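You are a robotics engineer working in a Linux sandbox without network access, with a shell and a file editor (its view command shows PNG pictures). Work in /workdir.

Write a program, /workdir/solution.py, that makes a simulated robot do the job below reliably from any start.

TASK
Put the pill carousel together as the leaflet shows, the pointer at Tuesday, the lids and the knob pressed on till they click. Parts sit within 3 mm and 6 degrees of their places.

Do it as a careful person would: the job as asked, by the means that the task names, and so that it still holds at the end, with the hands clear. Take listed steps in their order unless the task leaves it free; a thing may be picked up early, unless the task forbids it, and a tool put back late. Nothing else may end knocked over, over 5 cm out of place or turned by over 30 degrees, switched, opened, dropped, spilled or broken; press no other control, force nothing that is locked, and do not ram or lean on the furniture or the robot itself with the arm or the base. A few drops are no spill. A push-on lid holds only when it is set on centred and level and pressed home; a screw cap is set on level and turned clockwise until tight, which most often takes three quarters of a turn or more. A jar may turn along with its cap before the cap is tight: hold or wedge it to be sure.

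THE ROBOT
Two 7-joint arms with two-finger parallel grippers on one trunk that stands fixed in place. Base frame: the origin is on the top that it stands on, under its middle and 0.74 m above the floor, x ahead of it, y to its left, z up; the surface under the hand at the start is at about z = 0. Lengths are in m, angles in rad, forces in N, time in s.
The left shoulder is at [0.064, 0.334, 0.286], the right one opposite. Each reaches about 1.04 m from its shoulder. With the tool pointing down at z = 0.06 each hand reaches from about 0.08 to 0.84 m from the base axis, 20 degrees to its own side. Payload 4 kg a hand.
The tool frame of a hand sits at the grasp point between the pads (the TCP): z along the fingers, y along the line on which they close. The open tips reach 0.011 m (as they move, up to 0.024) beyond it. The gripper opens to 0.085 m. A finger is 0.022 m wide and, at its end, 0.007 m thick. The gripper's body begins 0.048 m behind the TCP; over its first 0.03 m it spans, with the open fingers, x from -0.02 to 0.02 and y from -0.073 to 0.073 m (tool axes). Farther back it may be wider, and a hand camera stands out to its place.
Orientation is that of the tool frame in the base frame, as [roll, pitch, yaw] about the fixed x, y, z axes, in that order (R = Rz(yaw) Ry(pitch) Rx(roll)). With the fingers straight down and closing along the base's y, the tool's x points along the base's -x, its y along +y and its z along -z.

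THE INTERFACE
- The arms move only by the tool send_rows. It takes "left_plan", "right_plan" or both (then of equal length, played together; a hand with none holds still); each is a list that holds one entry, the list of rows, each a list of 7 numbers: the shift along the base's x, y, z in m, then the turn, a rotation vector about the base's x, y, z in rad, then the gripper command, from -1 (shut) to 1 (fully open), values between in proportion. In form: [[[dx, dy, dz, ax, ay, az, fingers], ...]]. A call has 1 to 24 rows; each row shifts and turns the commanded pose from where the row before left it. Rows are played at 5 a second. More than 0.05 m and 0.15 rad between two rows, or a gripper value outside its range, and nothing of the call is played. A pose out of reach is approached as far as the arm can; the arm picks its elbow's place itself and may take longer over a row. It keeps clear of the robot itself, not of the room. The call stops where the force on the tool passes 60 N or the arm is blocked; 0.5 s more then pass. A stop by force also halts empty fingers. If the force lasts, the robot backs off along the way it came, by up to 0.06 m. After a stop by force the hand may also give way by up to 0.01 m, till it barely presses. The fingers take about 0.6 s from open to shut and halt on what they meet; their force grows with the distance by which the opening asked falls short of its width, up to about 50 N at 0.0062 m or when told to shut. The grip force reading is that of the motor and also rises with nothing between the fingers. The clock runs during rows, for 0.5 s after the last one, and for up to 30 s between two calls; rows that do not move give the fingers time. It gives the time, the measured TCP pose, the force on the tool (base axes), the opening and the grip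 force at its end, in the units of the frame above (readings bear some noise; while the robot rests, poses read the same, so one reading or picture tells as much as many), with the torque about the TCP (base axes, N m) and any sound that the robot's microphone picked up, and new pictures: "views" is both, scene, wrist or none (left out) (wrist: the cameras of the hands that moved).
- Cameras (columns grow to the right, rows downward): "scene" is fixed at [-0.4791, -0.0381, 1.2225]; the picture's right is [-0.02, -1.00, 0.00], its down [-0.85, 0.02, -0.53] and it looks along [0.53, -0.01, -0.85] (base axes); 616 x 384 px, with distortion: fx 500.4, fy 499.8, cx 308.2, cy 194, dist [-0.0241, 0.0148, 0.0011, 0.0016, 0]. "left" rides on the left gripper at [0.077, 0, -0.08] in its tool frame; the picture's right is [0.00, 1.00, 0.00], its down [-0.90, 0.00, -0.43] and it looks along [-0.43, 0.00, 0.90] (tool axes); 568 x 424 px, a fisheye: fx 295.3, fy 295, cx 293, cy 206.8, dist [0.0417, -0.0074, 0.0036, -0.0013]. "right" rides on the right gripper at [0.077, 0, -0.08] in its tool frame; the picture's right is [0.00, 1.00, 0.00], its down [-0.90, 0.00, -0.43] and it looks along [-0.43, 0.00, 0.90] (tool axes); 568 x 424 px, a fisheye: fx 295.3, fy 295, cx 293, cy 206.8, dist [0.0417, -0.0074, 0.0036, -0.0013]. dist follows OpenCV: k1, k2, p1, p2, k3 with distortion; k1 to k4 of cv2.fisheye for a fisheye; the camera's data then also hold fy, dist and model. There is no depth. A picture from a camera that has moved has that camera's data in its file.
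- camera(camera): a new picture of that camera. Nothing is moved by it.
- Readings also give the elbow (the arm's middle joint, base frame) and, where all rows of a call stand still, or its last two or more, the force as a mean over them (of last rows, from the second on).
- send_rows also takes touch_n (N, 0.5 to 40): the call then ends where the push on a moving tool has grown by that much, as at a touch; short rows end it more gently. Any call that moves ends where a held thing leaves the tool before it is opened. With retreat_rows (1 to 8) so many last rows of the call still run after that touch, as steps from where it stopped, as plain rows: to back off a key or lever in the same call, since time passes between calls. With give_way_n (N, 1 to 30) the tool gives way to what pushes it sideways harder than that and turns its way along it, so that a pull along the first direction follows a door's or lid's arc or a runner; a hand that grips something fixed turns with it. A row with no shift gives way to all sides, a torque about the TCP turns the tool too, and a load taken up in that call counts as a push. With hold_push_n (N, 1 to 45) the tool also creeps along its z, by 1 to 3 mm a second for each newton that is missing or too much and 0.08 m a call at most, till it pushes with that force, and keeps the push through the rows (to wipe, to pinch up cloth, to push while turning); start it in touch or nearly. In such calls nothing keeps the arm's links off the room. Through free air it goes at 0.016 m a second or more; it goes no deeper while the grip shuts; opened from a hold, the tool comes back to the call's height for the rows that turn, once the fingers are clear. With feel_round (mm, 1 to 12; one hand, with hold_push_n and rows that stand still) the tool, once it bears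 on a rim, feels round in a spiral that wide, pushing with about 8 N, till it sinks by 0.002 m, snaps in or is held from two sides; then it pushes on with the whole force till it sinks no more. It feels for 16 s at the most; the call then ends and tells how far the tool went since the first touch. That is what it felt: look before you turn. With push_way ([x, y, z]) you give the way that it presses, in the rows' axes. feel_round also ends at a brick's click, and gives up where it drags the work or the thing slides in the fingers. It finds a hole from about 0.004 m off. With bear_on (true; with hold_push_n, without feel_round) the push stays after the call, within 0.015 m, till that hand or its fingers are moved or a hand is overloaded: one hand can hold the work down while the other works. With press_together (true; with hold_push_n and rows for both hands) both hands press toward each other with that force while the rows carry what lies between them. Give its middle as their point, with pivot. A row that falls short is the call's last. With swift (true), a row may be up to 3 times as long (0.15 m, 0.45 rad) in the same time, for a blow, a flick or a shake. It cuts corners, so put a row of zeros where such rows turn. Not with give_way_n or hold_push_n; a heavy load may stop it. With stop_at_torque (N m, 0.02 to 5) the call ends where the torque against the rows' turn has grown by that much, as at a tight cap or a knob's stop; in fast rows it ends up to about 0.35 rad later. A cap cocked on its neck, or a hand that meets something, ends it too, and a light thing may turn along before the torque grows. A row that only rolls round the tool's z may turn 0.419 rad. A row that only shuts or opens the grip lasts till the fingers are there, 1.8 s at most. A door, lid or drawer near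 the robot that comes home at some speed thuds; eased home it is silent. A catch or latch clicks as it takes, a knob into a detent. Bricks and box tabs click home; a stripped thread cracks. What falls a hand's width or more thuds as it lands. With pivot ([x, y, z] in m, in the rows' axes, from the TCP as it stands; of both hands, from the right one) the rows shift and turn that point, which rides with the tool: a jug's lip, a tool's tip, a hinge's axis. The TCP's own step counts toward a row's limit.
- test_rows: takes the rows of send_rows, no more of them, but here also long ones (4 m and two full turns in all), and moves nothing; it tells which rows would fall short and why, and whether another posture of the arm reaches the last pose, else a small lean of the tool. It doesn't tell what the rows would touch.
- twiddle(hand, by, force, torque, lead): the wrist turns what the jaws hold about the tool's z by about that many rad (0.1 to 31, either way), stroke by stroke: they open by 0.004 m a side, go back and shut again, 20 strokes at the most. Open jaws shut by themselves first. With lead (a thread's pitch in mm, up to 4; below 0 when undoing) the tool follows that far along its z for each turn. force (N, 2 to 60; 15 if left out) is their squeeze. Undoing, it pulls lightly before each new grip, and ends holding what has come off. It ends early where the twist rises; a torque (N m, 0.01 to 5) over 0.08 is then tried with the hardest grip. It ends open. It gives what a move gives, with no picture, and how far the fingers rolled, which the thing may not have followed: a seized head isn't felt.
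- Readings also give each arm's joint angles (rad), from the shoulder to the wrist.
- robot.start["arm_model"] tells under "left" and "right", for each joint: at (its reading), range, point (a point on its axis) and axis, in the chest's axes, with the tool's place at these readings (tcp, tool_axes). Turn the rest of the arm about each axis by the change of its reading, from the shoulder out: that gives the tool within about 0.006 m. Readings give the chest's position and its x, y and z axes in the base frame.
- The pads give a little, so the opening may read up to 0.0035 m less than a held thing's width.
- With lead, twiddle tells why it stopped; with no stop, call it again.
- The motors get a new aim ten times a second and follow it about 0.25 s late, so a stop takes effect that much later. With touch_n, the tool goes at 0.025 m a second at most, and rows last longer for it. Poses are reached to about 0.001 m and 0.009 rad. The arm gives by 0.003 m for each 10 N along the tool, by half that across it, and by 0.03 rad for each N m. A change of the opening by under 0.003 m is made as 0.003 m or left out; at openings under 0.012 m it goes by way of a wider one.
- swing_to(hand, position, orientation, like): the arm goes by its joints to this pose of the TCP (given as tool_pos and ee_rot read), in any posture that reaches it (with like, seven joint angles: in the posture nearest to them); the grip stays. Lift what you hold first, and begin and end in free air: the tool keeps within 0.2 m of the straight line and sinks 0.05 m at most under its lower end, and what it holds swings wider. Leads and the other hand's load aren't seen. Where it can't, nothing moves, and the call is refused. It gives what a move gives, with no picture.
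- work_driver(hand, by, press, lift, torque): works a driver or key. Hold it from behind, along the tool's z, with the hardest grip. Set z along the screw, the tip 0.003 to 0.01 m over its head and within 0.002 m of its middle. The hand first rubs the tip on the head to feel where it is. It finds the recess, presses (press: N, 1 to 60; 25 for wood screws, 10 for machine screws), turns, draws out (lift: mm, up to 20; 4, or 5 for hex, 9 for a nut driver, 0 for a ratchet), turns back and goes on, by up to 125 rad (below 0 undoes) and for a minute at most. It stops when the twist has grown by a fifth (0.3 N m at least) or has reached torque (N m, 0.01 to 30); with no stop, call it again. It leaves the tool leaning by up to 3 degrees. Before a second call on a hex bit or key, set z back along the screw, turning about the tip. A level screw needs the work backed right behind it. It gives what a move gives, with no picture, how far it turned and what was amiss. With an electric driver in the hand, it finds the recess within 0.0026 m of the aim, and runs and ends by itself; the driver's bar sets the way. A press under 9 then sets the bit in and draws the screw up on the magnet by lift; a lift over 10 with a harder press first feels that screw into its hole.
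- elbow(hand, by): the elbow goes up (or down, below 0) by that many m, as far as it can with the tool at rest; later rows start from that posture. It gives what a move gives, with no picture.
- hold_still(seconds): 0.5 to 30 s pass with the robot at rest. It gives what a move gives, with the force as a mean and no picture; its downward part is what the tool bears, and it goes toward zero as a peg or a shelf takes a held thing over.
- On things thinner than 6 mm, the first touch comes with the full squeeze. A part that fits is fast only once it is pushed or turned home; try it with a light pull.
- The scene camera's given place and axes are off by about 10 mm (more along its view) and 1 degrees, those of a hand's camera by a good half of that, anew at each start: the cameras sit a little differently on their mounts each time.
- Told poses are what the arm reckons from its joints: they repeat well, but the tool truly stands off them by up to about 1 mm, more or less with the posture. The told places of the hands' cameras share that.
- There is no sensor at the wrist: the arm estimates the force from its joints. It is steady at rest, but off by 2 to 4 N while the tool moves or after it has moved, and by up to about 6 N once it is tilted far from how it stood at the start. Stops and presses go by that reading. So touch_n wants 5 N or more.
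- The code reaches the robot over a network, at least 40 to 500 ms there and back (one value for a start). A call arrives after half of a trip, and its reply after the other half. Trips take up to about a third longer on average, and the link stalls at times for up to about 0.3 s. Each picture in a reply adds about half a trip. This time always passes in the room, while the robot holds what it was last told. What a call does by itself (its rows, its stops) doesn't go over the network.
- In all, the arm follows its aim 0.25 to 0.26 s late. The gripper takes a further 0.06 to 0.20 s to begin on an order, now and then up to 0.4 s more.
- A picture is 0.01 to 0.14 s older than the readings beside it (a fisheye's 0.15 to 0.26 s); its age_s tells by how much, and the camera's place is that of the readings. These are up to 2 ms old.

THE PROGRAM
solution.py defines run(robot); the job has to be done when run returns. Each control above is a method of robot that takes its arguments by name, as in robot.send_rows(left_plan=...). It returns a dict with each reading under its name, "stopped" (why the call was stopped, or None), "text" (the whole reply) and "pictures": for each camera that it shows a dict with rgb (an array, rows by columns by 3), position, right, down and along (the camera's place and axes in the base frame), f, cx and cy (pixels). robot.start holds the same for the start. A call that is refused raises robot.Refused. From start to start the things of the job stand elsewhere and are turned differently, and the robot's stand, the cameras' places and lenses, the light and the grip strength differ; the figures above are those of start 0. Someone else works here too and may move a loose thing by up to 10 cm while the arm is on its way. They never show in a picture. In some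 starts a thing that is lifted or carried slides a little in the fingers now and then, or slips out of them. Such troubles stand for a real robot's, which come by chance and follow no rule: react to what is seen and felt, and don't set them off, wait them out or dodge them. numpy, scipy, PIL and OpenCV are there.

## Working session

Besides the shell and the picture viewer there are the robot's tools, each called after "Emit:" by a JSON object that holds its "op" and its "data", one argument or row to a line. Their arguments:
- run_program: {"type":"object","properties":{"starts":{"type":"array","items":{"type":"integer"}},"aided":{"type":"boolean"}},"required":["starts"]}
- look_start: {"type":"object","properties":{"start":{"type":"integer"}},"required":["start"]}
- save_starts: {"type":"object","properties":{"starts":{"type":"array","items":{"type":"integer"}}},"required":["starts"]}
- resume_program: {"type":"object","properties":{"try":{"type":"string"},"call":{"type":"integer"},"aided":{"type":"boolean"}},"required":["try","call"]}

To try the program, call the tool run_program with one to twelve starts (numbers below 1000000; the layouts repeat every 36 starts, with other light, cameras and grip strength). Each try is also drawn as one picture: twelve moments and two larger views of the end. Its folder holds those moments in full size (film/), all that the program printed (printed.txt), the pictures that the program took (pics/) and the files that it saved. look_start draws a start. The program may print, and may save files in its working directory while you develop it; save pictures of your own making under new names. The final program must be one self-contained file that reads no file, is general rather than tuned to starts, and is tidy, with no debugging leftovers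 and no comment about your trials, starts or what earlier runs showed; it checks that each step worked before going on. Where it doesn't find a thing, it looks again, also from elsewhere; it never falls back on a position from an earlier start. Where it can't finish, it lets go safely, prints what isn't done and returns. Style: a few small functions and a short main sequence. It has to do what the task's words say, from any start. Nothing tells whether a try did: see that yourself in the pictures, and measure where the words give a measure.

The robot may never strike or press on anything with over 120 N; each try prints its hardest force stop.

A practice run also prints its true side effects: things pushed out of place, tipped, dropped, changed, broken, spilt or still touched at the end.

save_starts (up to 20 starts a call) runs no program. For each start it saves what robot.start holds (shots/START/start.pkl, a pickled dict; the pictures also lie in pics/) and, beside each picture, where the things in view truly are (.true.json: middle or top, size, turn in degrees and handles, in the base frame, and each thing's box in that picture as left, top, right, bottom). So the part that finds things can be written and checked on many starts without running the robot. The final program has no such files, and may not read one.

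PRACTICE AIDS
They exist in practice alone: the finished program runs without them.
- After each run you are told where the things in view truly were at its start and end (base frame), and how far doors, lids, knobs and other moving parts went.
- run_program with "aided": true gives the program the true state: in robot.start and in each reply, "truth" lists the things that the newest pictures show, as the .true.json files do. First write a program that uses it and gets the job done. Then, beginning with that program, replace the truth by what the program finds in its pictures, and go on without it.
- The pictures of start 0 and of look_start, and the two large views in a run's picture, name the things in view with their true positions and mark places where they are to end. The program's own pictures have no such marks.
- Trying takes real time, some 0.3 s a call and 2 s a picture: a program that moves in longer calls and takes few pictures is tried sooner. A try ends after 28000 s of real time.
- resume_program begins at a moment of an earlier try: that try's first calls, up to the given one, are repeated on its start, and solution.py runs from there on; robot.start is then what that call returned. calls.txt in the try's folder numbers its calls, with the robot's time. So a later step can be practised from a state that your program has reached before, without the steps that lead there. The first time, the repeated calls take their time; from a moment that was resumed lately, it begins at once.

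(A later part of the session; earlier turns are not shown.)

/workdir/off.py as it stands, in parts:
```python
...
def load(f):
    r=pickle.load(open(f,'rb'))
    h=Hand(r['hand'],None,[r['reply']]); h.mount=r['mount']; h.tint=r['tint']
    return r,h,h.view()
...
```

Emit:
{"op": "run_program", "data": {
  "starts": [0,1,2,3,11,14],
  "aided": true
}}

```text
start 0: the program crashed; ended at 257 s after 164 calls; force stops 0; side effects: none; picture: runs/010_start0/film.png
truly, at the start (base frame, m): carousel base middle [0.245, -0.128, 0.04], turned 37.0 degrees; red pill pot middle [0.184, 0.295, 0.021], turned 140.0 degrees; orange pill pot middle [0.01, -0.201, 0.021], turned 167.0 degrees; yellow pill pot middle [-0.094, -0.016, 0.021], turned 45.0 degrees; green pill pot middle [0.213, 0.118, 0.021], turned -120.0 degrees; blue pill pot middle [0.119, 0.235, 0.021], turned -94.0 degrees; purple pill pot middle [0.178, 0.2, 0.021], turned 148.0 degrees; pink pill pot middle [0.056, 0.097, 0.021], turned 32.0 degrees; grey column middle [0.154, 0.066, 0.023], turned 88.0 degrees; black pointer middle [0.696, -0.306, 0.005], turned 102.0 degrees; red lid middle [0.392, -0.44, 0.006], turned 129.0 degrees; orange lid middle [0.477, -0.204, 0.006], turned -49.0 degrees; yellow lid middle [0.394, -0.262, 0.006], turned 37.0 degrees; green lid middle [0.588, -0.359, 0.006], turned 5.0 degrees; blue lid middle [0.16, -0.311, 0.006], turned 58.0 degrees; purple lid middle [0.575, -0.209, 0.006], turned -45.0 degrees
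truly, at the end (base frame, m): carousel base middle [0.245, -0.128, 0.04], turned 37.0 degrees; red pill pot middle [0.184, 0.295, 0.021], turned 140.0 degrees; orange pill pot middle [0.01, -0.201, 0.021], turned 167.0 degrees; yellow pill pot middle [-0.094, -0.016, 0.021], turned 45.0 degrees; green pill pot middle [0.213, 0.118, 0.021], turned -120.0 degrees; blue pill pot middle [0.119, 0.235, 0.021], turned -94.0 degrees; purple pill pot middle [0.178, 0.2, 0.021], turned 148.0 degrees; pink pill pot middle [0.056, 0.097, 0.021], turned 32.0 degrees; grey column middle [0.273, -0.138, 0.039], turned 22.0 degrees; black pointer middle [0.696, -0.306, 0.005], turned 102.0 degrees; red lid middle [0.392, -0.44, 0.006], turned 129.0 degrees; orange lid middle [0.477, -0.204, 0.006], turned -49.0 degrees; yellow lid middle [0.394, -0.262, 0.006], turned 37.0 degrees; green lid middle [0.588, -0.359, 0.006], turned 5.0 degrees; blue lid middle [0.16, -0.311, 0.006], turned 58.0 degrees; pink lid middle [0.329, -0.394, 0.006], turned -152.0 degrees
 left hand would fall short: row 10, 12, 13, 14, 15, 16 (row 10: the arm would meet the robot's body; short by 0.011 m and 0.122 rad; another posture of the arm reaches the last pose)
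[144 222s] test left hand would fall short: row 10, 12, 13, 14, 15, 16 (row 10: the arm would meet the robot's body; short by 0.011 m and 0.122 rad; another posture of the arm reaches the last pose)
[145 222s] test left hand would fall short: row 10, 12, 13, 14, 15, 16 (row 10: the arm would meet the robot's body; short by 0.011 m and 0.122 rad; another posture of the arm reaches the last pose)
[146 222s] test left hand would fall short: row 9, 11, 12, 13, 14, 15, 16, 17 (row 9: the arm would meet the robot's body; short by 0.006 m and 0.122 rad; another posture of the arm reaches the last pose)
[147 222s] go left 0.1905 [ 0.1895 -0.1188  0.2864  4.1888  0.2   ]
[148 227s] base [ 0.2462 -0.1271 -0.0016  5.3641] 0.9416
grey column: it is nowhere to be seen
[149 227s] go left 0.3734 [0.3    0.0891 0.2864 4.7124 0.2   ]
[150 230s] base [ 0.2455 -0.129  -0.0036  5.3637] 0.7215
[151 230s] go left 0.7394 [0.0771 0.1547 0.2864 2.8798 0.2   ]
[152 235s] base [ 0.2516 -0.132   0.0005  5.3637] 0.9167
[153 235s] go left 1.0619 [0.4207 0.0307 0.2924 3.927  0.    ]
[154 238s] base [ 0.2447 -0.1293 -0.0002  5.348 ] 0.9565
[155 238s] go left 1.3467 [ 0.1106 -0.0794  0.2629  3.927   0.45  ]
[156 242s] base [ 0.2484 -0.1268 -0.0023  5.3602] 0.9617
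[157 242s] go left 1.4922 [-0.0643 -0.1118  0.2836  5.236  -0.25  ]
[158 246s] base [ 0.2494 -0.1254 -0.0037  5.3707] 0.8558
[159 246s] go left 1.2348 [ 0.2305  0.1495  0.2836  5.4978 -0.25  ]
[160 249s] base [ 0.2474 -0.1294 -0.0002  5.3707] 1.0
[161 249s] go left 0.7288 [ 0.3868 -0.1763  0.2629  4.9742  0.45  ]
[162 253s] base [ 0.2428 -0.1278 -0.0011  5.3754] 0.9125
[163 253s] go left 1.0149 [ 0.2837 -0.1368  0.2629  3.4034  0.45  ]
[164 257s] base [ 0.2464 -0.1275 -0.0018  5.3661] 0.8815
grey column: it is nowhere to be seen
real 310 cpu 15
Traceback (most recent call last):
  File "solution.py", line 1099, in run
    try: _run(Spy(robot))
         ~~~~^^^^^^^^^^^^
  File "solution.py", line 1047, in run
    job.do(step)
    ~~~~~~^^^^^^
  File "solution.py", line 1039, in do
    raise Trouble("gave up")
<run_path>.Trouble: gave up

start 1: the program ran to its end; ended at 633 s after 355 calls; force stops 0; side effects: none; picture: runs/010_start1/film.png
truly, at the start (base frame, m): carousel base middle [0.234, 0.041, 0.04], turned -124.0 degrees; red pill pot middle [0.462, 0.137, 0.021], turned -93.0 degrees; orange pill pot middle [0.099, 0.243, 0.021], turned -28.0 degrees; yellow pill pot middle [0.196, 0.286, 0.021], turned 163.0 degrees; green pill pot middle [0.285, 0.236, 0.021], turned 67.0 degrees; blue pill pot middle [0.404, 0.418, 0.021], turned 74.0 degrees; purple pill pot middle [0.477, 0.357, 0.021], turned 22.0 degrees; pink pill pot middle [0.152, 0.376, 0.021], turned 77.0 degrees; grey column middle [0.375, 0.225, 0.023], turned -116.0 degrees; black pointer middle [0.483, -0.277, 0.005], turned 104.0 degrees; red lid middle [0.18, -0.266, 0.006], turned -179.0 degrees; orange lid middle [0.449, -0.104, 0.006], turned -50.0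 degrees; yellow lid middle [0.335, -0.179, 0.006], turned -80.0 degrees; green lid middle [0.374, -0.393, 0.006], turned 140.0 degrees; blue lid middle [0.205, -0.16, 0.006], turned -92.0 degrees; purple lid middle [0.406, -0.252, 0.006], turned -87.0 degrees
truly, at the end (base frame, m): carousel base middle [0.231, 0.044, 0.04], turned -125.0 degrees; red pill pot middle [0.206, -0.017, 0.037], turned -154.0 degrees; orange pill pot middle [0.167, 0.027, 0.037], turned -16.0 degrees; yellow pill pot middle [0.177, 0.083, 0.037], turned 145.0 degrees; green pill pot middle [0.227, 0.11, 0.037], turned 66.0 degrees; blue pill pot middle [0.28, 0.088, 0.037], turned -23.0 degrees; purple pill pot middle [0.296, 0.034, 0.037], turned -10.0 degrees; pink pill pot middle [0.263, -0.013, 0.037], turned 29.0 degrees; grey column middle [0.231, 0.044, 0.039], turned -165.0 degrees; black pointer middle [0.217, 0.054, 0.067], turned -125.0 degrees; red lid middle [0.206, -0.017, 0.056], turned -156.0 degrees; orange lid middle [0.167, 0.027, 0.056], turned 39.0 degrees; yellow lid middle [0.177, 0.083, 0.056], turned 15.0 degrees; green lid middle [0.227, 0.11, 0.056], turned -146.0 degrees; blue lid middle [0.28, 0.088, 0.056], turned -106.0 degrees; purple lid middle [0.296, 0.034, 0.056], turned -44.0 degrees
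    ] 0.931 ([0.205, -0.16, 0.006], [0.0, 0.012], -92.0, 0)
[296 535s] width 0.0416 18.8 [0.3817 0.0247 0.5186]
[298 537s] go left 1.218 [ 0.2513  0.1058  0.1201  5.7596 -0.003 ]
[299 540s] load [-0.2888  0.     24.5996] [ 0.0417 -0.7989  0.2785] [0.] 0.9412 [0.6, -0.2, 24.7, 0]
[299 540s] load [-0.2888  0.     24.5996] [ 0.2283 -0.7618  0.0187] [-0.] 0.9412 [0.6, -0.2, 24.7, 0]
[299 540s] base [0.2309 0.0451 0.0004 2.5278] 0.7578
[303 545s] lined up 2 [0.1762 0.1326 3.282 ]
[304 548s] touch [-0.4238 -0.2674  1.182 ] [1.3 2.4 1.8]
[309 555s] top 1.2473
[310 557s] !! None ['heard: snap']
[310 557s] press 24 -0.5527 [-1.2  2.7 24.8] True
[311 558s] seat [0.2803 0.0895 0.05  ] ([0.28, 0.088, 0.056], [0.05, 0.062], -106.0, 0) True
[311 558s] ===== pointer black
[314 562s] go right 0.2844 [ 0.4687 -0.2809  0.0954  0.2     0.    ]
[315 566s] measure [ 0.4687 -0.2809] [ 0.4667 -0.2817  0.2422] 0.62 ([0.483, -0.277, 0.005], [0.0, 0.009], 104.0, 0)
[317 570s] width 0.0301 18.9 [0.5258 0.0534 0.4849]
[319 572s] go right 1.0765 [ 0.2586  0.0237  0.1214  2.4845 -0.002 ]
[320 577s] load [-0.4742 -0.     25.901 ] [-0.2558  0.1201 -0.1136] [0.0073] 0.6329 [17.2, -1.0, 26.0, 0]
[320 577s] load [-0.4742 -0.     25.901 ] [-0.3369  0.1148 -0.0059] [0.0066] 0.6329 [17.2, -1.0, 26.0, 0]
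[320 577s] base [0.2313 0.0445 0.0003 2.5277] 0.7681
[323 581s] lined up 1 [-0.1906  0.2936  4.6065]
[324 584s] touch [ 0.3094 -0.5064 -0.1935] [ 0.5 -0.4  0.6]
[326 587s] seat [0.2313 0.0445 0.062 ] ([0.217, 0.054, 0.067], [0.062, 0.071], -125.0, 0) False
[326 587s] ===== knob white
[329 592s] go left 0.2738 [0.3884 0.3566 0.1013 0.2618 0.    ]
[330 596s] measure [0.3887 0.3568] [ 0.389   0.3571 -0.    ] 0.9375 None
[332 600s] width 0.0317 18.1 [ 0.125  -0.4664  0.4086]
[334 601s] go left 0.5293 [0.2066 0.0692 0.1273 5.4978 0.    ]
[335 604s] load [-0.0014 -0.     31.7002] [-2.0863 -0.4486  0.3669] [0.] 0.8718 None
[335 604s] load [-0.0014 -0.     31.7002] [-1.8391 -0.4535  0.0154] [-0.] 0.8462 None
[335 604s] base [0.2312 0.0457 0.     2.5234] 0.711
[340 611s] lined up 3 [-0.0752 -0.1063  1.0844]
[341 613s] touch [-0.8752 -0.0063  1.4844] [0.3 0.6 0.8]
[346 620s] top 1.6473
[347 622s] press 24 1.2473 [-1.6  6.1 26. ] False
[348 624s] !! None ['heard: snap']
[348 624s] press 35 0.3473 [-2.4  7.4 33.8] True
[349 625s] seat [0.2312 0.0457 0.071 ] None True
[350 625s] go left 0.9117 [ 0.2508  0.0261  0.1936  5.4978 -0.25  ]
[351 627s] base [ 0.2308  0.046  -0.0006  2.5221] 0.8769
real 913 cpu 13

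start 2: the program ran to its end; ended at 574 s after 343 calls; force stops 0; side effects: none; picture: runs/010_start2/film.png
truly, at the start (base frame, m): carousel base middle [0.283, 0.036, 0.04], turned -97.0 degrees; red pill pot middle [0.111, 0.097, 0.021], turned 145.0 degrees; orange pill pot middle [0.438, 0.206, 0.021], turned -58.0 degrees; yellow pill pot middle [0.598, 0.283, 0.021], turned 80.0 degrees; green pill pot middle [0.479, 0.412, 0.021], turned -33.0 degrees; blue pill pot middle [0.459, 0.042, 0.021], turned 86.0 degrees; purple pill pot middle [0.294, 0.426, 0.021], turned -158.0 degrees; pink pill pot middle [0.083, 0.218, 0.021], turned 99.0 degrees; grey column middle [0.291, 0.253, 0.023], turned -160.0 degrees; black pointer middle [0.485, -0.339, 0.005], turned -139.0 degrees; red lid middle [0.131, -0.169, 0.006], turned -82.0 degrees; orange lid middle [0.459, -0.141, 0.006], turned 130.0 degrees; yellow lid middle [0.29, -0.204, 0.006], turned -69.0 degrees; green lid middle [0.467, -0.232, 0.006], turned 112.0 degrees; blue lid middle [0.217, -0.132, 0.006], turned -161.0 degrees; purple lid middle [0.272, -0.29, 0.006], turned -159.0 degrees
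truly, at the end (base frame, m): carousel base middle [0.284, 0.035, 0.04], turned -97.0 degrees; red pill pot middle [0.29, -0.032, 0.037], turned 114.0 degrees; orange pill pot middle [0.236, -0.011, 0.037], turned -131.0 degrees; yellow pill pot middle [0.218, 0.044, 0.037], turned 22.0 degrees; green pill pot middle [0.25, 0.092, 0.037], turned -94.0 degrees; blue pill pot middle [0.307, 0.097, 0.037], turned 72.0 degrees; purple pill pot middle [0.346, 0.056, 0.037], turned 126.0 degrees; pink pill pot middle [0.339, -0.001, 0.037], turned 111.0 degrees; grey column middle [0.284, 0.035, 0.039], turned -174.0 degrees; black pointer middle [0.267, 0.037, 0.067], turned -99.0 degrees; red lid middle [0.29, -0.032, 0.056], turned -52.0 degrees; orange lid middle [0.236, -0.011, 0.056], turned -153.0 degrees; yellow lid middle [0.218, 0.044, 0.056], turned -12.0 degrees; green lid middle [0.25, 0.092, 0.056], turned 171.0 degrees; blue lid middle [0.307, 0.097, 0.056], turned -135.0 degrees; purple lid middle [0.346, 0.056, 0.056], turned -98.0 degrees
58 -0.1328] [ 0.2161 -0.133   0.    ] 0.9138 ([0.217, -0.132, 0.006], [0.0, 0.012], -161.0, 0)
[288 487s] width 0.042 18.4 [ 0.3368  0.3929 -0.1814]
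[290 488s] go left 1.1524 [0.2725 0.097  0.1201 0.     0.    ]
[291 491s] load [-0.095   0.     23.9025] [-0.619   0.6668 -0.1035] [0.] 0.9118 [0.5, -0.4, 24.2, 0]
[291 491s] load [-0.095   0.     23.9025] [-0.6866  0.6615 -0.0073] [-0.] 0.9118 [0.5, -0.4, 24.2, 0]
[291 491s] base [0.2824 0.034  0.0002 3.0175] 0.7636
[294 495s] lined up 1 [-0.107   0.3099  5.4048]
[295 497s] touch [ 0.393  -0.2901  0.1048] [ 0.2 -2.2  0. ]
[300 504s] top 1.6473
[301 506s] !! None ['heard: snap']
[301 506s] press 24 -0.1527 [-3.7  0.5 24. ] True
[302 507s] seat [0.3051 0.0964 0.05  ] ([0.307, 0.097, 0.056], [0.05, 0.062], -135.0, 0) True
[302 507s] ===== pointer black
[305 510s] go right 0.3649 [ 0.4938 -0.3533  0.0954  1.8509  0.    ]
[306 514s] measure [ 0.4943 -0.3526] [ 0.4948 -0.3513  2.2769] 0.8 ([0.485, -0.339, 0.005], [0.0, 0.009], -139.0, 0)
[308 519s] width 0.0296 18.8 [-0.9582 -0.2052  0.1849]
[310 520s] go right 0.9889 [ 0.3122  0.0157  0.1214  2.5906 -0.002 ]
[311 524s] load [-0.0156  0.     25.5919] [-0.7283  0.1554  0.8186] [-0.0224] 0.7887 [15.0, -6.1, 25.9, 1]
[311 524s] load [-0.0156  0.     25.5919] [-0.1805  0.4089  0.0647] [-0.0172] 0.7857 [15.0, -6.1, 25.9, 1]
[311 524s] base [0.2835 0.0348 0.0002 3.0047] 0.7201
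[314 527s] lined up 1 [-0.3296  0.0463  5.7439]
[315 531s] touch [ 0.2704  0.0463 -0.0561] [ 0.  -0.4  1.1]
[317 534s] seat [0.2835 0.0348 0.062 ] ([0.267, 0.037, 0.067], [0.062, 0.071], -99.0, 0) False
[317 534s] ===== knob white
[320 538s] go left 0.2746 [0.3781 0.3278 0.1013 0.7854 0.    ]
[321 541s] measure [0.3776 0.3284] [ 0.3778  0.3283 -0.    ] 0.875 None
[323 545s] width 0.032 18.5 [-0.1441 -0.3364  0.1086]
[325 546s] go left 0.5154 [0.2484 0.0348 0.1273 0.     0.003 ]
[326 550s] load [ 0.2457 -0.     31.4012] [-0.4535  0.4302 -0.1997] [-0.] 0.7436 None
[326 550s] load [ 0.2457 -0.     31.4012] [-0.5846  0.4201 -0.0073] [0.] 0.7436 None
[326 550s] base [ 0.2834  0.0344 -0.      3.0117] 0.6844
[329 554s] lined up 1 [-0.3034 -0.1072  4.4052]
[330 556s] touch [-0.2034 -0.4072  2.1052] [-0.4 -1.4  4.8]
[335 563s] top 1.9473
[336 565s] !! None ['heard: snap']
[336 565s] press 24 0.7473 [-1.9  3.1 24. ] True
[337 566s] seat [0.2834 0.0344 0.071 ] None True
[338 566s] go left 0.9262 [ 0.3102  0.0416  0.1936  0.2618 -0.25  ]
[339 568s] base [ 0.2833  0.0342 -0.      3.0094] 0.7698
real 810 cpu 13

start 3: the program crashed; ended at 835 s after 614 calls; force stops 0; side effects: none; picture: runs/010_start3/film.png
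truly, at the start (base frame, m): carousel base middle [0.236, 0.017, 0.04], turned -94.0 degrees; red pill pot middle [0.217, 0.401, 0.021], turned 25.0 degrees; orange pill pot middle [0.374, 0.469, 0.021], turned -44.0 degrees; yellow pill pot middle [0.041, 0.237, 0.021], turned -147.0 degrees; green pill pot middle [0.383, 0.187, 0.021], turned -89.0 degrees; blue pill pot middle [0.178, 0.181, 0.021], turned -135.0 degrees; purple pill pot middle [0.476, 0.349, 0.021], turned -88.0 degrees; pink pill pot middle [0.314, 0.191, 0.021], turned -128.0 degrees; grey column middle [0.209, 0.262, 0.023], turned -19.0 degrees; black pointer middle [0.466, -0.287, 0.005], turned 143.0 degrees; red lid middle [0.194, -0.279, 0.006], turned -3.0 degrees; orange lid middle [0.391, -0.153, 0.006], turned -148.0 degrees; yellow lid middle [0.244, -0.164, 0.006], turned 18.0 degrees; green lid middle [0.399, -0.365, 0.006], turned 106.0 degrees; blue lid middle [0.117, -0.176, 0.006], turned 91.0 degrees; purple lid middle [0.363, -0.27, 0.006], turned 91.0 degrees
truly, at the end (base frame, m): carousel base middle [0.237, 0.018, 0.04], turned -94.0 degrees; red pill pot middle [0.248, -0.048, 0.037], turned -64.0 degrees; orange pill pot middle [0.193, -0.031, 0.037], turned -179.0 degrees; yellow pill pot middle [0.172, 0.022, 0.037], turned 90.0 degrees; green pill pot middle [0.2, 0.072, 0.037], turned -74.0 degrees; blue pill pot middle [0.257, 0.081, 0.037], turned -105.0 degrees; purple pill pot middle [0.299, 0.042, 0.037], turned -163.0 degrees; pink pill pot middle [0.295, -0.015, 0.037], turned 172.0 degrees; grey column middle [0.238, 0.017, 0.039], turned -36.0 degrees; black pointer middle [0.46, -0.3, 0.013], turned -44.0 degrees; red lid middle [0.248, -0.048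, 0.056], turned 72.0 degrees; orange lid middle [0.193, -0.031, 0.056], turned -163.0 degrees; yellow lid middle [0.172, 0.022, 0.056], turned 18.0 degrees; green lid middle [0.2, 0.072, 0.056], turned -134.0 degrees; blue lid middle [0.257, 0.081, 0.056], turned 91.0 degrees; purple lid middle [0.299, 0.042, 0.056], turned 121.0 degrees
 reaches the last pose)
[570 750s] go right 1.7837 [0.0109 0.114  0.2629 3.6652 0.45  ]
[571 755s] base [ 0.2444  0.0156 -0.0017  3.0628] 0.7778
[574 761s] go left 0.9398 [0.4891 0.266  0.2629 0.5236 0.45  ]
[575 764s] base [0.2444 0.0156 0.     3.0628] 0.0
[576 764s] go left 1.479 [ 0.0185  0.5489  0.2836  1.309  -0.25  ]
[577 768s] base [ 0.25   -0.0053  0.0013  3.0629] 1.0
[580 770s] go right 3.5668 [ 0.0689 -0.4985  0.2836  6.0214 -0.25  ]
[581 773s] base [0.2346 0.0387 0.     3.0495] 0.8649
[584 776s] go left 0.7627 [0.3905 0.3088 0.2864 1.0472 0.2   ]
[585 778s] base [0.2335 0.0056 0.0012 3.1245] 0.8824
[588 781s] go right 0.7705 [0.2095 0.1488 0.2864 2.0944 0.2   ]
[589 786s] base [ 0.2389  0.0124 -0.0015  3.0776] 0.8531
[590 786s] go right 0.5942 [ 0.4191 -0.3005  0.2924  0.5236  0.    ]
[591 789s] base [ 0.2313  0.0196 -0.0042  3.0734] 0.8203
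[592 789s] go right 0.2606 [ 0.2112 -0.1995  0.2864  2.618   0.2   ]
[593 794s] base [ 0.2382  0.0166 -0.0042  3.0771] 0.8745
black pointer: it is nowhere to be seen
[594 794s] go right 0.1024 [0.3512 0.0005 0.2864 2.618  0.2   ]
[595 797s] base [ 0.2371  0.0149 -0.0026  3.0749] 0.8797
[598 802s] go left 0.5712 [0.2512 0.4705 0.2864 2.618  0.2   ]
[599 804s] base [ 0.2393  0.0115 -0.0027  3.0698] 0.7365
[600 804s] go left 0.7084 [0.4847 0.5571 0.2864 4.9742 0.2   ]
[602 812s] base [0.2393 0.0115 0.     3.0698] 0.0
[603 812s] go left 0.2742 [0.0771 0.1547 0.2864 2.8798 0.2   ]
[604 816s] base [ 0.2414  0.0181 -0.0008  3.1068] 0.7364
[605 816s] go left 0.1531 [0.4495 0.0812 0.2864 4.1888 0.2   ]
[606 820s] base [ 0.2323  0.0167 -0.0012  3.0719] 0.7568
[609 823s] go right 1.0954 [ 0.2    -0.499   0.2924  4.7124  0.    ]
[610 829s] base [0.2347 0.0398 0.0006 3.0717] 1.0
[611 829s] go right 0.9403 [ 0.4786 -0.3003  0.0954  5.7416  0.    ]
[613 832s] go right 0.2471 [ 0.4274 -0.2707  0.2864  5.7596  0.2   ]
[614 834s] base [0.2347 0.0398 0.     3.0717] 0.0
black pointer: it is not where it was
real 1113 cpu 29
Traceback (most recent call last):
  File "solution.py", line 1099, in run
    try: _run(Spy(robot))
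         ~~~~^^^^^^^^^^^^
  File "solution.py", line 1047, in run
    job.do(step)
    ~~~~~~^^^^^^
  File "solution.py", line 1039, in do
    raise Trouble("gave up")
<run_path>.Trouble: gave up

start 11: the program ran to its end; ended at 540 s after 363 calls; force stops 0; side effects: none; picture: runs/010_start11/film.png
truly, at the start (base frame, m): carousel base middle [0.298, 0.05, 0.04], turned -87.0 degrees; red pill pot middle [0.538, 0.293, 0.021], turned -87.0 degrees; orange pill pot middle [0.227, 0.228, 0.021], turned 174.0 degrees; yellow pill pot middle [0.495, 0.456, 0.021], turned -158.0 degrees; green pill pot middle [0.334, 0.342, 0.021], turned 29.0 degrees; blue pill pot middle [0.468, 0.174, 0.021], turned -21.0 degrees; purple pill pot middle [0.202, 0.347, 0.021], turned -147.0 degrees; pink pill pot middle [0.17, 0.239, 0.021], turned 92.0 degrees; grey column middle [0.438, 0.232, 0.023], turned 130.0 degrees; black pointer middle [0.478, -0.314, 0.005], turned 61.0 degrees; red lid middle [0.253, -0.244, 0.006], turned 87.0 degrees; orange lid middle [0.412, -0.177, 0.006], turned -157.0 degrees; yellow lid middle [0.332, -0.125, 0.006], turned -6.0 degrees; green lid middle [0.405, -0.394, 0.006], turned 29.0 degrees; blue lid middle [0.185, -0.117, 0.006], turned -134.0 degrees; purple lid middle [0.326, -0.189, 0.006], turned -97.0 degrees
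truly, at the end (base frame, m): carousel base middle [0.298, 0.05, 0.04], turned -87.0 degrees; red pill pot middle [0.316, -0.013, 0.037], turned -133.0 degrees; orange pill pot middle [0.26, -0.003, 0.037], turned 176.0 degrees; yellow pill pot middle [0.232, 0.048, 0.037], turned 124.0 degrees; green pill pot middle [0.255, 0.1, 0.037], turned -51.0 degrees; blue pill pot middle [0.31, 0.116, 0.037], turned -66.0 degrees; purple pill pot middle [0.356, 0.082, 0.037], turned -178.0 degrees; pink pill pot middle [0.359, 0.025, 0.037], turned 121.0 degrees; grey column middle [0.298, 0.05, 0.039], turned 112.0 degrees; black pointer middle [0.282, 0.049, 0.067], turned -86.0 degrees; red lid middle [0.316, -0.013, 0.056], turned 104.0 degrees; orange lid middle [0.26, -0.003, 0.056], turned -69.0 degrees; yellow lid middle [0.232, 0.048, 0.056], turned 10.0 degrees; green lid middle [0.255, 0.1, 0.056], turned 89.0 degrees; blue lid middle [0.31, 0.116, 0.056], turned -178.0 degrees; purple lid middle [0.356, 0.082, 0.056], turned -67.0 degrees
 449s] measure [ 0.1841 -0.116 ] [ 0.1843 -0.1155 -0.    ] 0.8793 ([0.185, -0.117, 0.006], [0.0, 0.012], -134.0, 0)
[301 453s] width 0.0428 24.6 [ 0.2798 -0.6909  0.3186]
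[303 454s] go left 1.2947 [0.2733 0.1165 0.1202 0.     0.007 ]
[304 457s] load [ 0.1189 -0.     24.4018] [-1.6668 -0.5076 -0.2668] [-0.] 1.0 [0.2, 0.6, 24.1, 0]
[304 457s] load [ 0.1189 -0.     24.4018] [-1.8655 -0.5057 -0.022 ] [-0.] 1.0 [0.2, 0.6, 24.1, 0]
[304 457s] base [0.2974 0.0516 0.0002 3.2019] 0.7983
[308 461s] lined up 2 [-0.2028  0.2123  2.7085]
[309 463s] touch [-0.0028  0.0123  1.0085] [0.9 2.1 1.9]
[314 469s] top 1.7473
[315 471s] !! None ['heard: snap']
[315 471s] press 24 0.1473 [-1.1  1.9 22.6] True
[316 472s] seat [0.3082 0.1171 0.05  ] ([0.31, 0.116, 0.056], [0.05, 0.062], -178.0, 0) True
[316 472s] ===== pointer black
[319 475s] go right 0.4015 [ 0.4639 -0.3055  0.0954  6.1491  0.    ]
[320 479s] measure [ 0.4618 -0.3053] [ 0.4632 -0.3057  5.7613] 0.7 ([0.478, -0.314, 0.005], [0.0, 0.009], 61.0, 0)
[322 482s] width 0.0296 19.8 [-0.065   0.3189  0.2849]
[324 483s] go right 1.5302 [ 0.3289  0.0667  0.1214  3.5878 -0.002 ]
[326 491s] load [ 0.159   0.     25.6976] [-0.4684  0.4756 -0.1118] [-0.017] 0.7746 [15.7, 6.3, 25.6, 0]
[326 491s] load [ 0.159   0.     25.6976] [-0.5349  0.4966 -0.0092] [-0.0166] 0.7606 [15.7, 6.3, 25.6, 0]
[326 491s] base [0.298  0.051  0.0004 3.1853] 0.8007
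[332 497s] lined up 4 [ 0.2608 -0.3316 -0.0876]
[333 499s] touch [ 0.7608 -0.1316  0.1124] [-1.1 -0.5  1.7]
[335 502s] seat [0.298 0.051 0.062] ([0.282, 0.049, 0.067], [0.062, 0.071], -86.0, 0) False
[335 502s] ===== knob white
[338 507s] go left 0.2804 [0.468  0.3257 0.1013 0.7854 0.    ]
[339 510s] measure [0.4682 0.3262] [0.4685 0.3265 0.    ] 0.9583 None
[341 513s] width 0.0316 19.8 [-1.3948  0.4059  0.0086]
[343 515s] go left 0.503 [ 0.2631  0.051   0.1273  0.     -0.003 ]
[344 518s] load [ 0.7936  0.     31.3055] [-1.3786 -0.5187 -0.0903] [-0.] 0.8 None
[344 518s] load [ 0.7936  0.     31.3055] [-1.4522 -0.5125 -0.0035] [-0.] 0.8 None
[344 518s] base [ 0.2974  0.0524 -0.0003  3.1918] 0.5982
[349 523s] lined up 3 [ 0.1722 -0.1592  0.6002]
[350 525s] touch [-0.3278 -0.4592  1.8002] [ 0.3 -0.1  3.6]
[355 532s] top 2.0473
[356 533s] !! None ['heard: snap']
[356 533s] press 24 0.8473 [-3.3  6.8 24.5] True
[357 534s] seat [0.2974 0.0524 0.071 ] None True
[358 534s] go left 0.9265 [ 0.3242  0.0596  0.1936  0.2618 -0.25  ]
[359 535s] base [ 0.296   0.0519 -0.0005  3.1959] 0.7446
real 778 cpu 14

start 14: the program ran to its end; ended at 584 s after 335 calls; force stops 0; side effects: none; picture: runs/010_start14/film.png
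truly, at the start (base frame, m): carousel base middle [0.265, 0.028, 0.04], turned -93.0 degrees; red pill pot middle [0.296, 0.367, 0.021], turned -86.0 degrees; orange pill pot middle [0.372, 0.255, 0.021], turned -149.0 degrees; yellow pill pot middle [0.299, 0.438, 0.021], turned 109.0 degrees; green pill pot middle [0.402, 0.376, 0.021], turned -118.0 degrees; blue pill pot middle [0.433, 0.015, 0.021], turned -33.0 degrees; purple pill pot middle [0.149, 0.198, 0.021], turned 83.0 degrees; pink pill pot middle [0.587, 0.314, 0.021], turned 118.0 degrees; grey column middle [0.236, 0.32, 0.023], turned 109.0 degrees; black pointer middle [0.504, -0.345, 0.005], turned -134.0 degrees; red lid middle [0.125, -0.189, 0.006], turned -56.0 degrees; orange lid middle [0.438, -0.146, 0.006], turned -17.0 degrees; yellow lid middle [0.345, -0.127, 0.006], turned -89.0 degrees; green lid middle [0.341, -0.403, 0.006], turned -55.0 degrees; blue lid middle [0.226, -0.133, 0.006], turned -66.0 degrees; purple lid middle [0.289, -0.21, 0.006], turned 20.0 degrees
truly, at the end (base frame, m): carousel base middle [0.266, 0.029, 0.04], turned -94.0 degrees; red pill pot middle [0.277, -0.036, 0.037], turned -176.0 degrees; orange pill pot middle [0.222, -0.019, 0.037], turned 179.0 degrees; yellow pill pot middle [0.2, 0.034, 0.037], turned 19.0 degrees; green pill pot middle [0.229, 0.084, 0.037], turned -164.0 degrees; blue pill pot middle [0.285, 0.092, 0.037], turned -18.0 degrees; purple pill pot middle [0.328, 0.054, 0.037], turned 54.0 degrees; pink pill pot middle [0.324, -0.004, 0.037], turned 58.0 degrees; grey column middle [0.266, 0.029, 0.039], turned 94.0 degrees; black pointer middle [0.25, 0.03, 0.067], turned -93.0 degrees; red lid middle [0.277, -0.036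, 0.056], turned -41.0 degrees; orange lid middle [0.222, -0.019, 0.056], turned 58.0 degrees; yellow lid middle [0.2, 0.034, 0.056], turned 1.0 degrees; green lid middle [0.229, 0.084, 0.056], turned 65.0 degrees; blue lid middle [0.285, 0.092, 0.056], turned -109.0 degrees; purple lid middle [0.328, 0.054, 0.056], turned 34.0 degrees
0s] measure [ 0.2271 -0.1322] [ 0.227 -0.132  0.   ] 0.8103 ([0.226, -0.133, 0.006], [0.0, 0.012], -66.0, 0)
[274 484s] width 0.042 18.4 [ 0.5755 -0.339   0.1186]
[276 486s] go left 1.2615 [ 0.2503  0.0931  0.1201  0.     -0.002 ]
[277 489s] load [-0.1223 -0.     24.1978] [-0.671  -0.6009 -0.1011] [0.] 1.0 [-0.8, 0.3, 24.5, 0]
[277 489s] load [-0.1223 -0.     24.1978] [-0.733  -0.6123 -0.0099] [0.] 1.0 [-0.8, 0.3, 24.5, 0]
[277 489s] base [0.2669 0.0296 0.0004 3.0759] 0.7562
[281 494s] lined up 2 [0.0554 0.3456 2.4138]
[282 497s] touch [-0.0446 -0.1544  1.2138] [-0.4 -0.9  1.7]
[287 505s] top 1.5473
[288 506s] !! None ['heard: snap']
[288 506s] press 24 -0.0527 [-2.5  2.  23.4] True
[289 507s] seat [0.2859 0.0933 0.05  ] ([0.285, 0.092, 0.056], [0.05, 0.062], -109.0, 0) True
[289 507s] ===== pointer black
[292 511s] go right 0.3712 [ 0.5169 -0.3579  0.0954  5.8907  0.    ]
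[293 515s] measure [ 0.5161 -0.356 ] [ 0.5157 -0.3563  2.3666] 0.79 ([0.504, -0.345, 0.005], [0.0, 0.009], -134.0, 0)
[295 519s] width 0.0296 18.5 [-0.2642 -0.874   0.7849]
[297 520s] go right 1.0 [0.2337 0.0187 0.1214 0.3183 0.    ]
[298 525s] load [-0.0889 -0.     26.2014] [-1.8366  0.4883  0.4255] [-0.0198] 0.78 [-15.2, -6.3, 26.2, 0]
[298 525s] load [-0.0889 -0.     26.2014] [-1.5688  0.4727  0.0061] [-0.0251] 0.76 [-15.2, -6.3, 26.2, 0]
[298 525s] base [ 0.2663  0.0291 -0.0002  3.0729] 0.68
[303 532s] lined up 3 [-0.0173  0.3273  0.7925]
[304 534s] touch [-1.0173  0.0273 -0.1075] [-1.1  1.   0.6]
[306 538s] seat [0.2663 0.0291 0.062 ] ([0.25, 0.03, 0.067], [0.062, 0.071], -93.0, 0) False
[306 538s] ===== knob white
[309 543s] go left 0.3244 [0.4664 0.2849 0.1013 0.2618 0.    ]
[310 546s] measure [0.4668 0.2849] [ 0.4668  0.2852 -0.    ] 0.9792 None
[312 550s] width 0.0315 17.5 [0.6262 0.8763 0.2086]
[314 552s] go left 0.504 [ 0.236   0.0466  0.1273  5.7596 -0.002 ]
[315 555s] load [-0.7647  0.     31.5012] [-1.2969 -0.9015 -1.3254] [-0.] 0.7692 None
[315 555s] load [-0.7647  0.     31.5012] [-2.1821 -0.9571 -0.0515] [-0.] 0.641 None
[315 555s] base [ 0.2665  0.0305 -0.      3.0757] 0.7195
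[321 563s] lined up 4 [ 0.1733  0.8317 -0.0437]
[322 565s] touch [0.0733 0.5317 2.1563] [-0.1 -0.5  2.1]
[327 573s] top 1.7473
[328 574s] !! None ['heard: snap']
[328 574s] press 24 0.5473 [-3.6  3.5 24. ] True
[329 575s] seat [0.2665 0.0305 0.071 ] None True
[330 575s] go left 0.9195 [ 0.2905  0.0166  0.1936  5.7596 -0.25  ]
[331 577s] base [ 0.267   0.0307 -0.0003  3.0729] 0.7647
real 824 cpu 13
```

```bash
cd /workdir && grep -v "test " runs/010_start0/printed.txt | head -60 | cut -c1-220; echo; grep -n "===== pointer" -A28 runs/010_start3/printed.txt | cut -c1-220
```

```text
[3 3s] go left 0.0523 [0.3512 0.0595 0.2864 3.6652 0.2   ]
[4 5s] base [ 0.2428 -0.1304 -0.0152  5.3584] 0.7708
[5 5s] go left 1.571 [ 0.2711 -0.1794  0.19    2.8798  0.    ]
[7 8s] go left 1.2105 [ 0.2125 -0.1129  0.125   4.1888  0.    ]
[9 12s] go left 1.2009 [ 0.2343 -0.0851  0.125   5.7596  0.    ]
[11 16s] go left 1.5363 [ 0.2725 -0.159   0.19    1.0472  0.    ]
[12 20s] calibrate left [ 0.0005  0.004  -0.0104  0.0038  0.0001  0.0064  0.2458 -0.128   5.3658] 0.8989 ([0.245, -0.128, 0.04], [0.0, 0.081], 37.0, 0)
[13 20s] go left 0.026 [0.1382 0.1582 0.2864 0.7854 0.2   ]
[14 24s] base [ 0.248  -0.1307 -0.0018  5.3684] 0.8163
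[17 30s] go right 1.5937 [ 0.2763 -0.0818  0.19    4.9742  0.    ]
[19 34s] go right 1.0637 [ 0.248  -0.1657  0.125   0.      0.    ]
[21 38s] go right 1.0302 [ 0.213  -0.1607  0.125   1.5708  0.    ]
[23 42s] go right 1.6441 [ 0.258  -0.0907  0.19    3.1416  0.    ]
[24 46s] calibrate right [ 0.0004 -0.0054  0.0009  0.0086 -0.0005  0.0133  0.2446 -0.1286  5.3614] 0.8455 ([0.245, -0.128, 0.04], [0.0, 0.081], 37.0, 0)
[25 46s] go right 0.1307 [ 0.4353 -0.3571  0.2864  1.8326  0.2   ]
[26 50s] base [ 0.239  -0.1259 -0.0068  5.3738] 0.8
[27 50s] go right 0.0677 [ 0.2018 -0.2118  0.2864  2.3562  0.2   ]
[28 53s] base [ 0.2443 -0.1281 -0.0014  5.362 ] 0.8558
[28 53s] things [] missing [('pot', 'yellow')]
[28 53s] ===== column grey
[29 53s] go right 0.1125 [0.1558 0.0673 0.1158 3.1416 0.    ]
[30 57s] measure [0.1516 0.0648] [0.1549 0.0653 0.    ] 0.7069 ([0.154, 0.066, 0.023], [0.0, 0.046], 88.0, 0)
[32 61s] width 0.024 23.3 [ 0.2744 -0.4512  0.4277]
[34 62s] go right 0.7753 [ 0.2746 -0.1456  0.1418  2.618   0.    ]
[35 65s] !! stopped in row 8 (right hand): the held thing left the tool; the commanded pose is now the measured one []
grey column: the right hand did not get there: stopped in row 8 (right hand): the held thing left the tool; the commanded pose is now the measured one
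[38 68s] go right 0.0519 [ 0.3165 -0.1873  0.2864  2.3562  0.2   ]
[39 70s] base [ 0.2442 -0.1286 -0.0019  5.3643] 0.8269
[40 70s] go right 0.0532 [0.3512 0.0005 0.2864 2.618  0.2   ]
[41 73s] base [ 0.2446 -0.1306 -0.0021  5.3584] 0.7035
[48 78s] go left 0.3694 [0.0771 0.1547 0.2864 2.8798 0.2   ]
[49 82s] base [ 0.2446 -0.1306  0.      5.3584] 0.0
[50 82s] go left 0.15 [0.4495 0.0812 0.2864 4.1888 0.2   ]
[51 85s] base [ 0.2399 -0.1315 -0.0111  5.3302] 0.7971
[52 85s] go left 0.1446 [ 0.0712 -0.1405  0.2864  3.6652  0.2   ]
[53 89s] base [ 0.2484 -0.1264 -0.0021  5.3695] 0.7451
[54 89s] go left 0.9735 [-0.0971 -0.2876  0.1119  2.3562 -0.3   ]
[56 98s] go left 0.5099 [-0.0791 -0.2464  0.2864  4.7124  0.2   ]
[57 103s] base [ 0.2483 -0.1243 -0.0026  5.3638] 0.7671
grey column: it is not where it was
[58 103s] go left 0.3433 [0.2488 0.0595 0.2864 5.7596 0.2   ]
[59 107s] base [ 0.2456 -0.1292 -0.0022  5.3668] 0.742
[60 107s] go left 1.6389 [0.2332 0.3763 0.2629 1.8326 0.45  ]
[61 113s] base [ 0.2456 -0.1292  0.      5.3668] 0.0
[62 113s] go left 0.3025 [ 0.3905 -0.0212  0.2864  1.0472  0.2   ]
[63 117s] base [ 0.2442 -0.1317 -0.005   5.3748] 0.6908
[64 117s] go left 0.3702 [-0.0391 -0.17    0.2864  0.      0.2   ]
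[65 121s] base [ 0.2477 -0.1261 -0.0041  5.374 ] 0.7556
[78 121s] go left 0.1559 [ 0.1029 -0.1547  0.2864  6.0214  0.2   ]
[79 126s] base [ 0.2456 -0.1276 -0.0019  5.3664] 0.9329
grey column: it is nowhere to be seen
[80 126s] go left 0.3462 [0.3    0.0891 0.2864 4.7124 0.2   ]
[81 130s] base [ 0.2462 -0.1291 -0.0032  5.3677] 0.6984
[82 130s] go left 0.496 [0.0771 0.1547 0.2864 2.8798 0.2   ]
[83 135s] base [ 0.2521 -0.1324  0.0005  5.3677] 1.0
[84 135s] go left 0.1753 [0.4495 0.0812 0.2864 4.1888 0.2   ]
[85 138s] !! stopped in row 10 (left hand): the arm was blocked (upper arm on something outside); the commanded pose is now the measured one ['the left upper arm leant on something, up to 68 N', 'hardest press of base, t
[86 138s] go left 0.242 [ 0.0712 -0.1405  0.2864  3.6652  0.2   ]
[87 141s] base [ 0.2482 -0.1267 -0.0016  5.3706] 0.7429
[88 141s] go left 1.2027 [ 0.0109 -0.114   0.2629  2.618   0.45  ]

287:[386 461s] ===== pointer black
288-[389 464s] go right 0.2857 [ 0.4589 -0.3014  0.0954  1.3491  0.    ]
289-[390 467s] measure [ 0.4586 -0.3013] [ 0.4575 -0.3002  0.9212] 0.8 ([0.466, -0.287, 0.005], [0.0, 0.009], 143.0, 0)
290-[392 470s] width 0.0297 20.1 [-0.673  -0.101  -0.1151]
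291-[393 471s] !! stopped in row 3 (right hand): the held thing left the tool; the commanded pose is now the measured one []
292-black pointer: the right hand did not get there: stopped in row 3 (right hand): the held thing left the tool; the commanded pose is now the measured one
293-[396 474s] go right 0.0304 [ 0.4283 -0.3519  0.2864  1.0472  0.2   ]
294-[397 476s] base [ 0.2319  0.0193 -0.0048  3.0732] 0.7163
295-[398 476s] go right 0.1043 [ 0.3295 -0.0212  0.2864  2.0944  0.2   ]
296-[399 478s] base [ 0.2376  0.0157 -0.0017  3.0789] 0.8359
297-[402 483s] go left 0.3257 [0.2295 0.4488 0.2864 2.0944 0.2   ]
298-[403 485s] base [0.2376 0.0157 0.     3.0789] 0.0
299-[404 485s] go left 0.0523 [0.5    0.4409 0.2864 1.5708 0.2   ]
300-[405 488s] base [0.2376 0.0157 0.     3.0789] 0.0
301-[408 490s] go right 0.4321 [0.0712 0.1405 0.2864 2.618  0.2   ]
302-[409 495s] base [0.2406 0.0165 0.     3.0749] 0.7686
303-[410 495s] go right 0.1045 [ 0.42   -0.0291  0.2864  1.5708  0.2   ]
304-[411 499s] base [ 0.2352  0.0155 -0.003   3.0722] 0.8056
305-[412 499s] go right 0.2754 [ 0.1429 -0.5153  0.2864  0.2618  0.2   ]
306-[413 503s] base [ 0.235   0.0319 -0.0029  3.0622] 0.6306
307-[414 503s] go right 0.1631 [ 0.3929 -0.5153  0.2864  0.2618  0.2   ]
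308-[415 506s] base [ 0.2266  0.0315 -0.0007  3.0599] 0.5941
309-[416 506s] go right 0.0868 [ 0.5688 -0.3295  0.2864  0.5236  0.2   ]
310-[417 508s] base [ 0.2295  0.0208 -0.0037  3.0758] 0.7297
311-[418 508s] go right 0.2996 [ 0.0771 -0.1547  0.2864  3.4034  0.2   ]
312-[420 514s] base [0.2433 0.0215 0.0011 3.0405] 0.8889
313-[421 514s] go right 0.5527 [ 0.0237 -0.0832  0.2629  2.8798  0.45  ]
314-[422 517s] base [0.2433 0.0215 0.     3.0405] 0.0
315-[425 521s] test right hand would fall short: row 21, 22, 23, 24 (row 21: the arm would meet the robot's body; short by 0.045 m and 0.035 rad; another posture of the arm reaches the last pose)
```

```bash
cd /workdir && for s in 1 2 3 11 14; do echo "## $s"; grep -E "^[a-z]+ [a-z]+: |feel|!! [^N]|things|thud" runs/010_start$s/printed.txt | cut -c1-250 | head -14; done
```

```text
## 1
[30 62s] things [] missing []
[115 216s] !! stopped in row 4 (left hand): it sank and bears again, or is held from two sides; the commanded pose is now the measured one ['the left tool went since the first touch: [-0.0054, 0.001, -0.0095]']
[115 216s] feel [-5.3964  0.178  -1.4045] [1.1 1.7 2.1] ['the left tool went since the first touch: [-0.0054, 0.001, -0.0095]']
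[145 280s] feel [-8.6723  1.7702 -4.2283] [ 2.2 -4.1 12.9] ['the left tool went since the first touch: [-0.0076, 0.002, -0.0022]']
purple lid: it is not where it was
## 2
[30 58s] things [('black', 'pointer', [0.304, 0.296], np.float64(0.2))] missing [('pot', 'green'), ('pot', 'yellow'), ('lid', 'pink')]
[121 220s] !! stopped in row 4 (right hand): it sank and bears again, or is held from two sides; the commanded pose is now the measured one ['the right tool went since the first touch: [-0.0088, 0.0037, -0.0088]']
[121 220s] feel [-9.0083  3.4246  0.6152] [ 0.2 -0.8  2.5] ['the right tool went since the first touch: [-0.0088, 0.0037, -0.0088]']
pink lid: the fingers missed it
## 3
[30 52s] things [] missing []
orange pot: there is no way to it
[393 471s] !! stopped in row 3 (right hand): the held thing left the tool; the commanded pose is now the measured one []
black pointer: the right hand did not get there: stopped in row 3 (right hand): the held thing left the tool; the commanded pose is now the measured one
black pointer: it is nowhere to be seen
black pointer: the fingers missed it
black pointer: it is not where it was
black pointer: it has to be taken another way
black pointer: it is not where it was
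black pointer: it is nowhere to be seen
black pointer: it is not where it was
## 11
[30 53s] things [('grey', 'column', [-0.107, 0.127], np.float64(0.5)), ('grey', 'column', [-0.043, 0.526], np.float64(0.7)), ('grey', 'column', [0.062, 0.608], np.float64(0.3)), ('grey', 'column', [0.73, 0.536], np.float64(0.2))] missing [('pot', 'gr
[63 105s] !! stopped in row 4 (left hand): it sank and bears again, or is held from two sides; the commanded pose is now the measured one ['the left tool went since the first touch: [-0.0072, -0.002, -0.0081]']
[63 105s] feel [-7.0976 -2.4402  0.3613] [ 1.9 -0.4  2.8] ['the left tool went since the first touch: [-0.0072, -0.002, -0.0081]']
[126 210s] !! stopped in row 4 (right hand): it sank and bears again, or is held from two sides; the commanded pose is now the measured one ['the right tool went since the first touch: [-0.0056, -0.0001, -0.0108]']
[126 210s] feel [-4.481   0.4171  0.719 ] [-2.5 -0.5  2.3] ['the right tool went since the first touch: [-0.0056, -0.0001, -0.0108]']
yellow lid: the fingers missed it
pink lid: it is not where it was
## 14
[30 62s] things [('red', 'pot', [0.291, 0.368], np.float64(0.5))] missing []
```

```bash
cd /workdir && sed -n 1,200p runs/010_start1/printed.txt | grep -B9 -A3 "feel" | cut -c1-200; ls runs/010_start3/view39* runs/010_start0/view03*; python3 - <<'E'
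import pickle,glob
for f in ['runs/010_start3/view397r.pkl','runs/010_start0/view039r.pkl']:
    r=pickle.load(open(f,'rb'))
    print([t for t in r['reply']['truth'] if 'pointer' in t['name'] or 'column' in t['name']])
E
```

```text
[101 186s] go left 0.3194 [0.4672 0.1392 0.1129 1.0472 0.    ]
[102 190s] measure [0.4672 0.1392] [ 0.4618  0.1382 -0.    ] 0.6364 ([0.462, 0.137, 0.021], [0.0, 0.042], -93.0, 0)
[104 194s] width 0.036 18.5 [-0.1198  0.3175  0.6112]
[106 195s] go left 0.9459 [ 0.1768 -0.0205  0.1389  0.     -0.003 ]
[107 199s] load [-0.0845  0.     43.5008] [-3.6589 -1.2064  3.3152] [0.] 0.8571 [-0.7, -0.6, 44.1, 0]
[107 199s] base [0.2354 0.0431 0.0003 2.5404] 0.8108
[113 206s] lined up 4 [ 0.7036  0.178  -0.1045]
[114 208s] touch [-0.1964 -0.622   7.8955] [1.5 0.1 1.4]
[115 216s] !! stopped in row 4 (left hand): it sank and bears again, or is held from two sides; the commanded pose is now the measured one ['the left tool went since the first touch: [-0.0054, 0.001, 
[115 216s] feel [-5.3964  0.178  -1.4045] [1.1 1.7 2.1] ['the left tool went since the first touch: [-0.0054, 0.001, -0.0095]']
[117 219s] seat [ 0.211  -0.0187  0.016 ] ([0.212, -0.02, 0.037], [0.016, 0.058], -153.0, 0) False
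[117 219s] ===== pot pink
[118 219s] go left 1.6549 [ 0.1904  0.3996  0.1004  0.5236 -0.55  ]
--
[133 246s] ===== pot purple
[134 246s] go left 0.0906 [0.4768 0.3574 0.1129 0.5236 0.    ]
[135 250s] measure [0.4768 0.3574] [ 0.4763  0.3575 -0.    ] 0.4205 ([0.477, 0.357, 0.021], [0.0, 0.042], 22.0, 0)
[137 254s] width 0.0355 18.3 [ 0.4496  0.2402 -0.0888]
[139 256s] go left 0.9781 [ 0.2668  0.033   0.1389  0.     -0.002 ]
[140 259s] load [-0.4239 -0.     42.8009] [-2.3226 -1.1798  2.533 ] [0.] 0.7143 [-0.1, 0.1, 42.9, 0]
[140 259s] base [0.2358 0.0428 0.0002 2.5466] 0.8664
[143 263s] lined up 1 [ 0.3277 -0.1298  5.4717]
[144 266s] touch [-1.0723 -0.2298  6.5717] [-1.7  1.1  3.2]
[145 280s] feel [-8.6723  1.7702 -4.2283] [ 2.2 -4.1 12.9] ['the left tool went since the first touch: [-0.0076, 0.002, -0.0022]']
[147 284s] seat [0.3015 0.0331 0.016 ] ([0.295, 0.033, 0.037], [0.016, 0.058], -10.0, 0) False
[147 284s] ===== pot blue
[148 284s] go left 0.1252 [0.4031 0.4197 0.1129 1.309  0.    ]
runs/010_start0/view030r.pkl
runs/010_start0/view039r.pkl
runs/010_start3/view390r.pkl
runs/010_start3/view397r.pkl
runs/010_start3/view399r.pkl
[{'name': 'grey column', 'centre': [0.238, 0.017, 0.039], 'size': [0.024, 0.024, 0.046], 'yaw': -36.0, 'tilt': 0, 'foot_top_z': [0.016, 0.062]}, {'name': 'black pointer', 'centre': [0.461, -0.298, 0.013], 'size': [0.03, 0.062, 0.009], 'yaw': -46.0, 'tilt': 90, 'foot_top_z': [-0.005, 0.032]}]
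[{'name': 'grey column', 'centre': [0.273, -0.138, 0.039], 'size': [0.024, 0.024, 0.046], 'yaw': 22.0, 'tilt': 0, 'foot_top_z': [0.016, 0.062]}, {'name': 'black pointer', 'centre': [0.696, -0.306, 0.005], 'size': [0.03, 0.062, 0.009], 'yaw': 102.0, 'tilt': 0, 'foot_top_z': [0.0, 0.009]}]
```

```bash
cd /workdir && python3 - <<'E'
import pickle,cv2,numpy as np
ims=[]
for f in ['runs/010_start3/view397r.pkl','runs/010_start0/view039r.pkl','runs/010_start3/view612r.pkl']:
    r=pickle.load(open(f,'rb')); ims.append(r['reply']['pictures'][r['hand']]['rgb'][...,::-1])
cv2.imwrite('v/a.png',np.hstack(ims))
E
```

```text
(no output)
```

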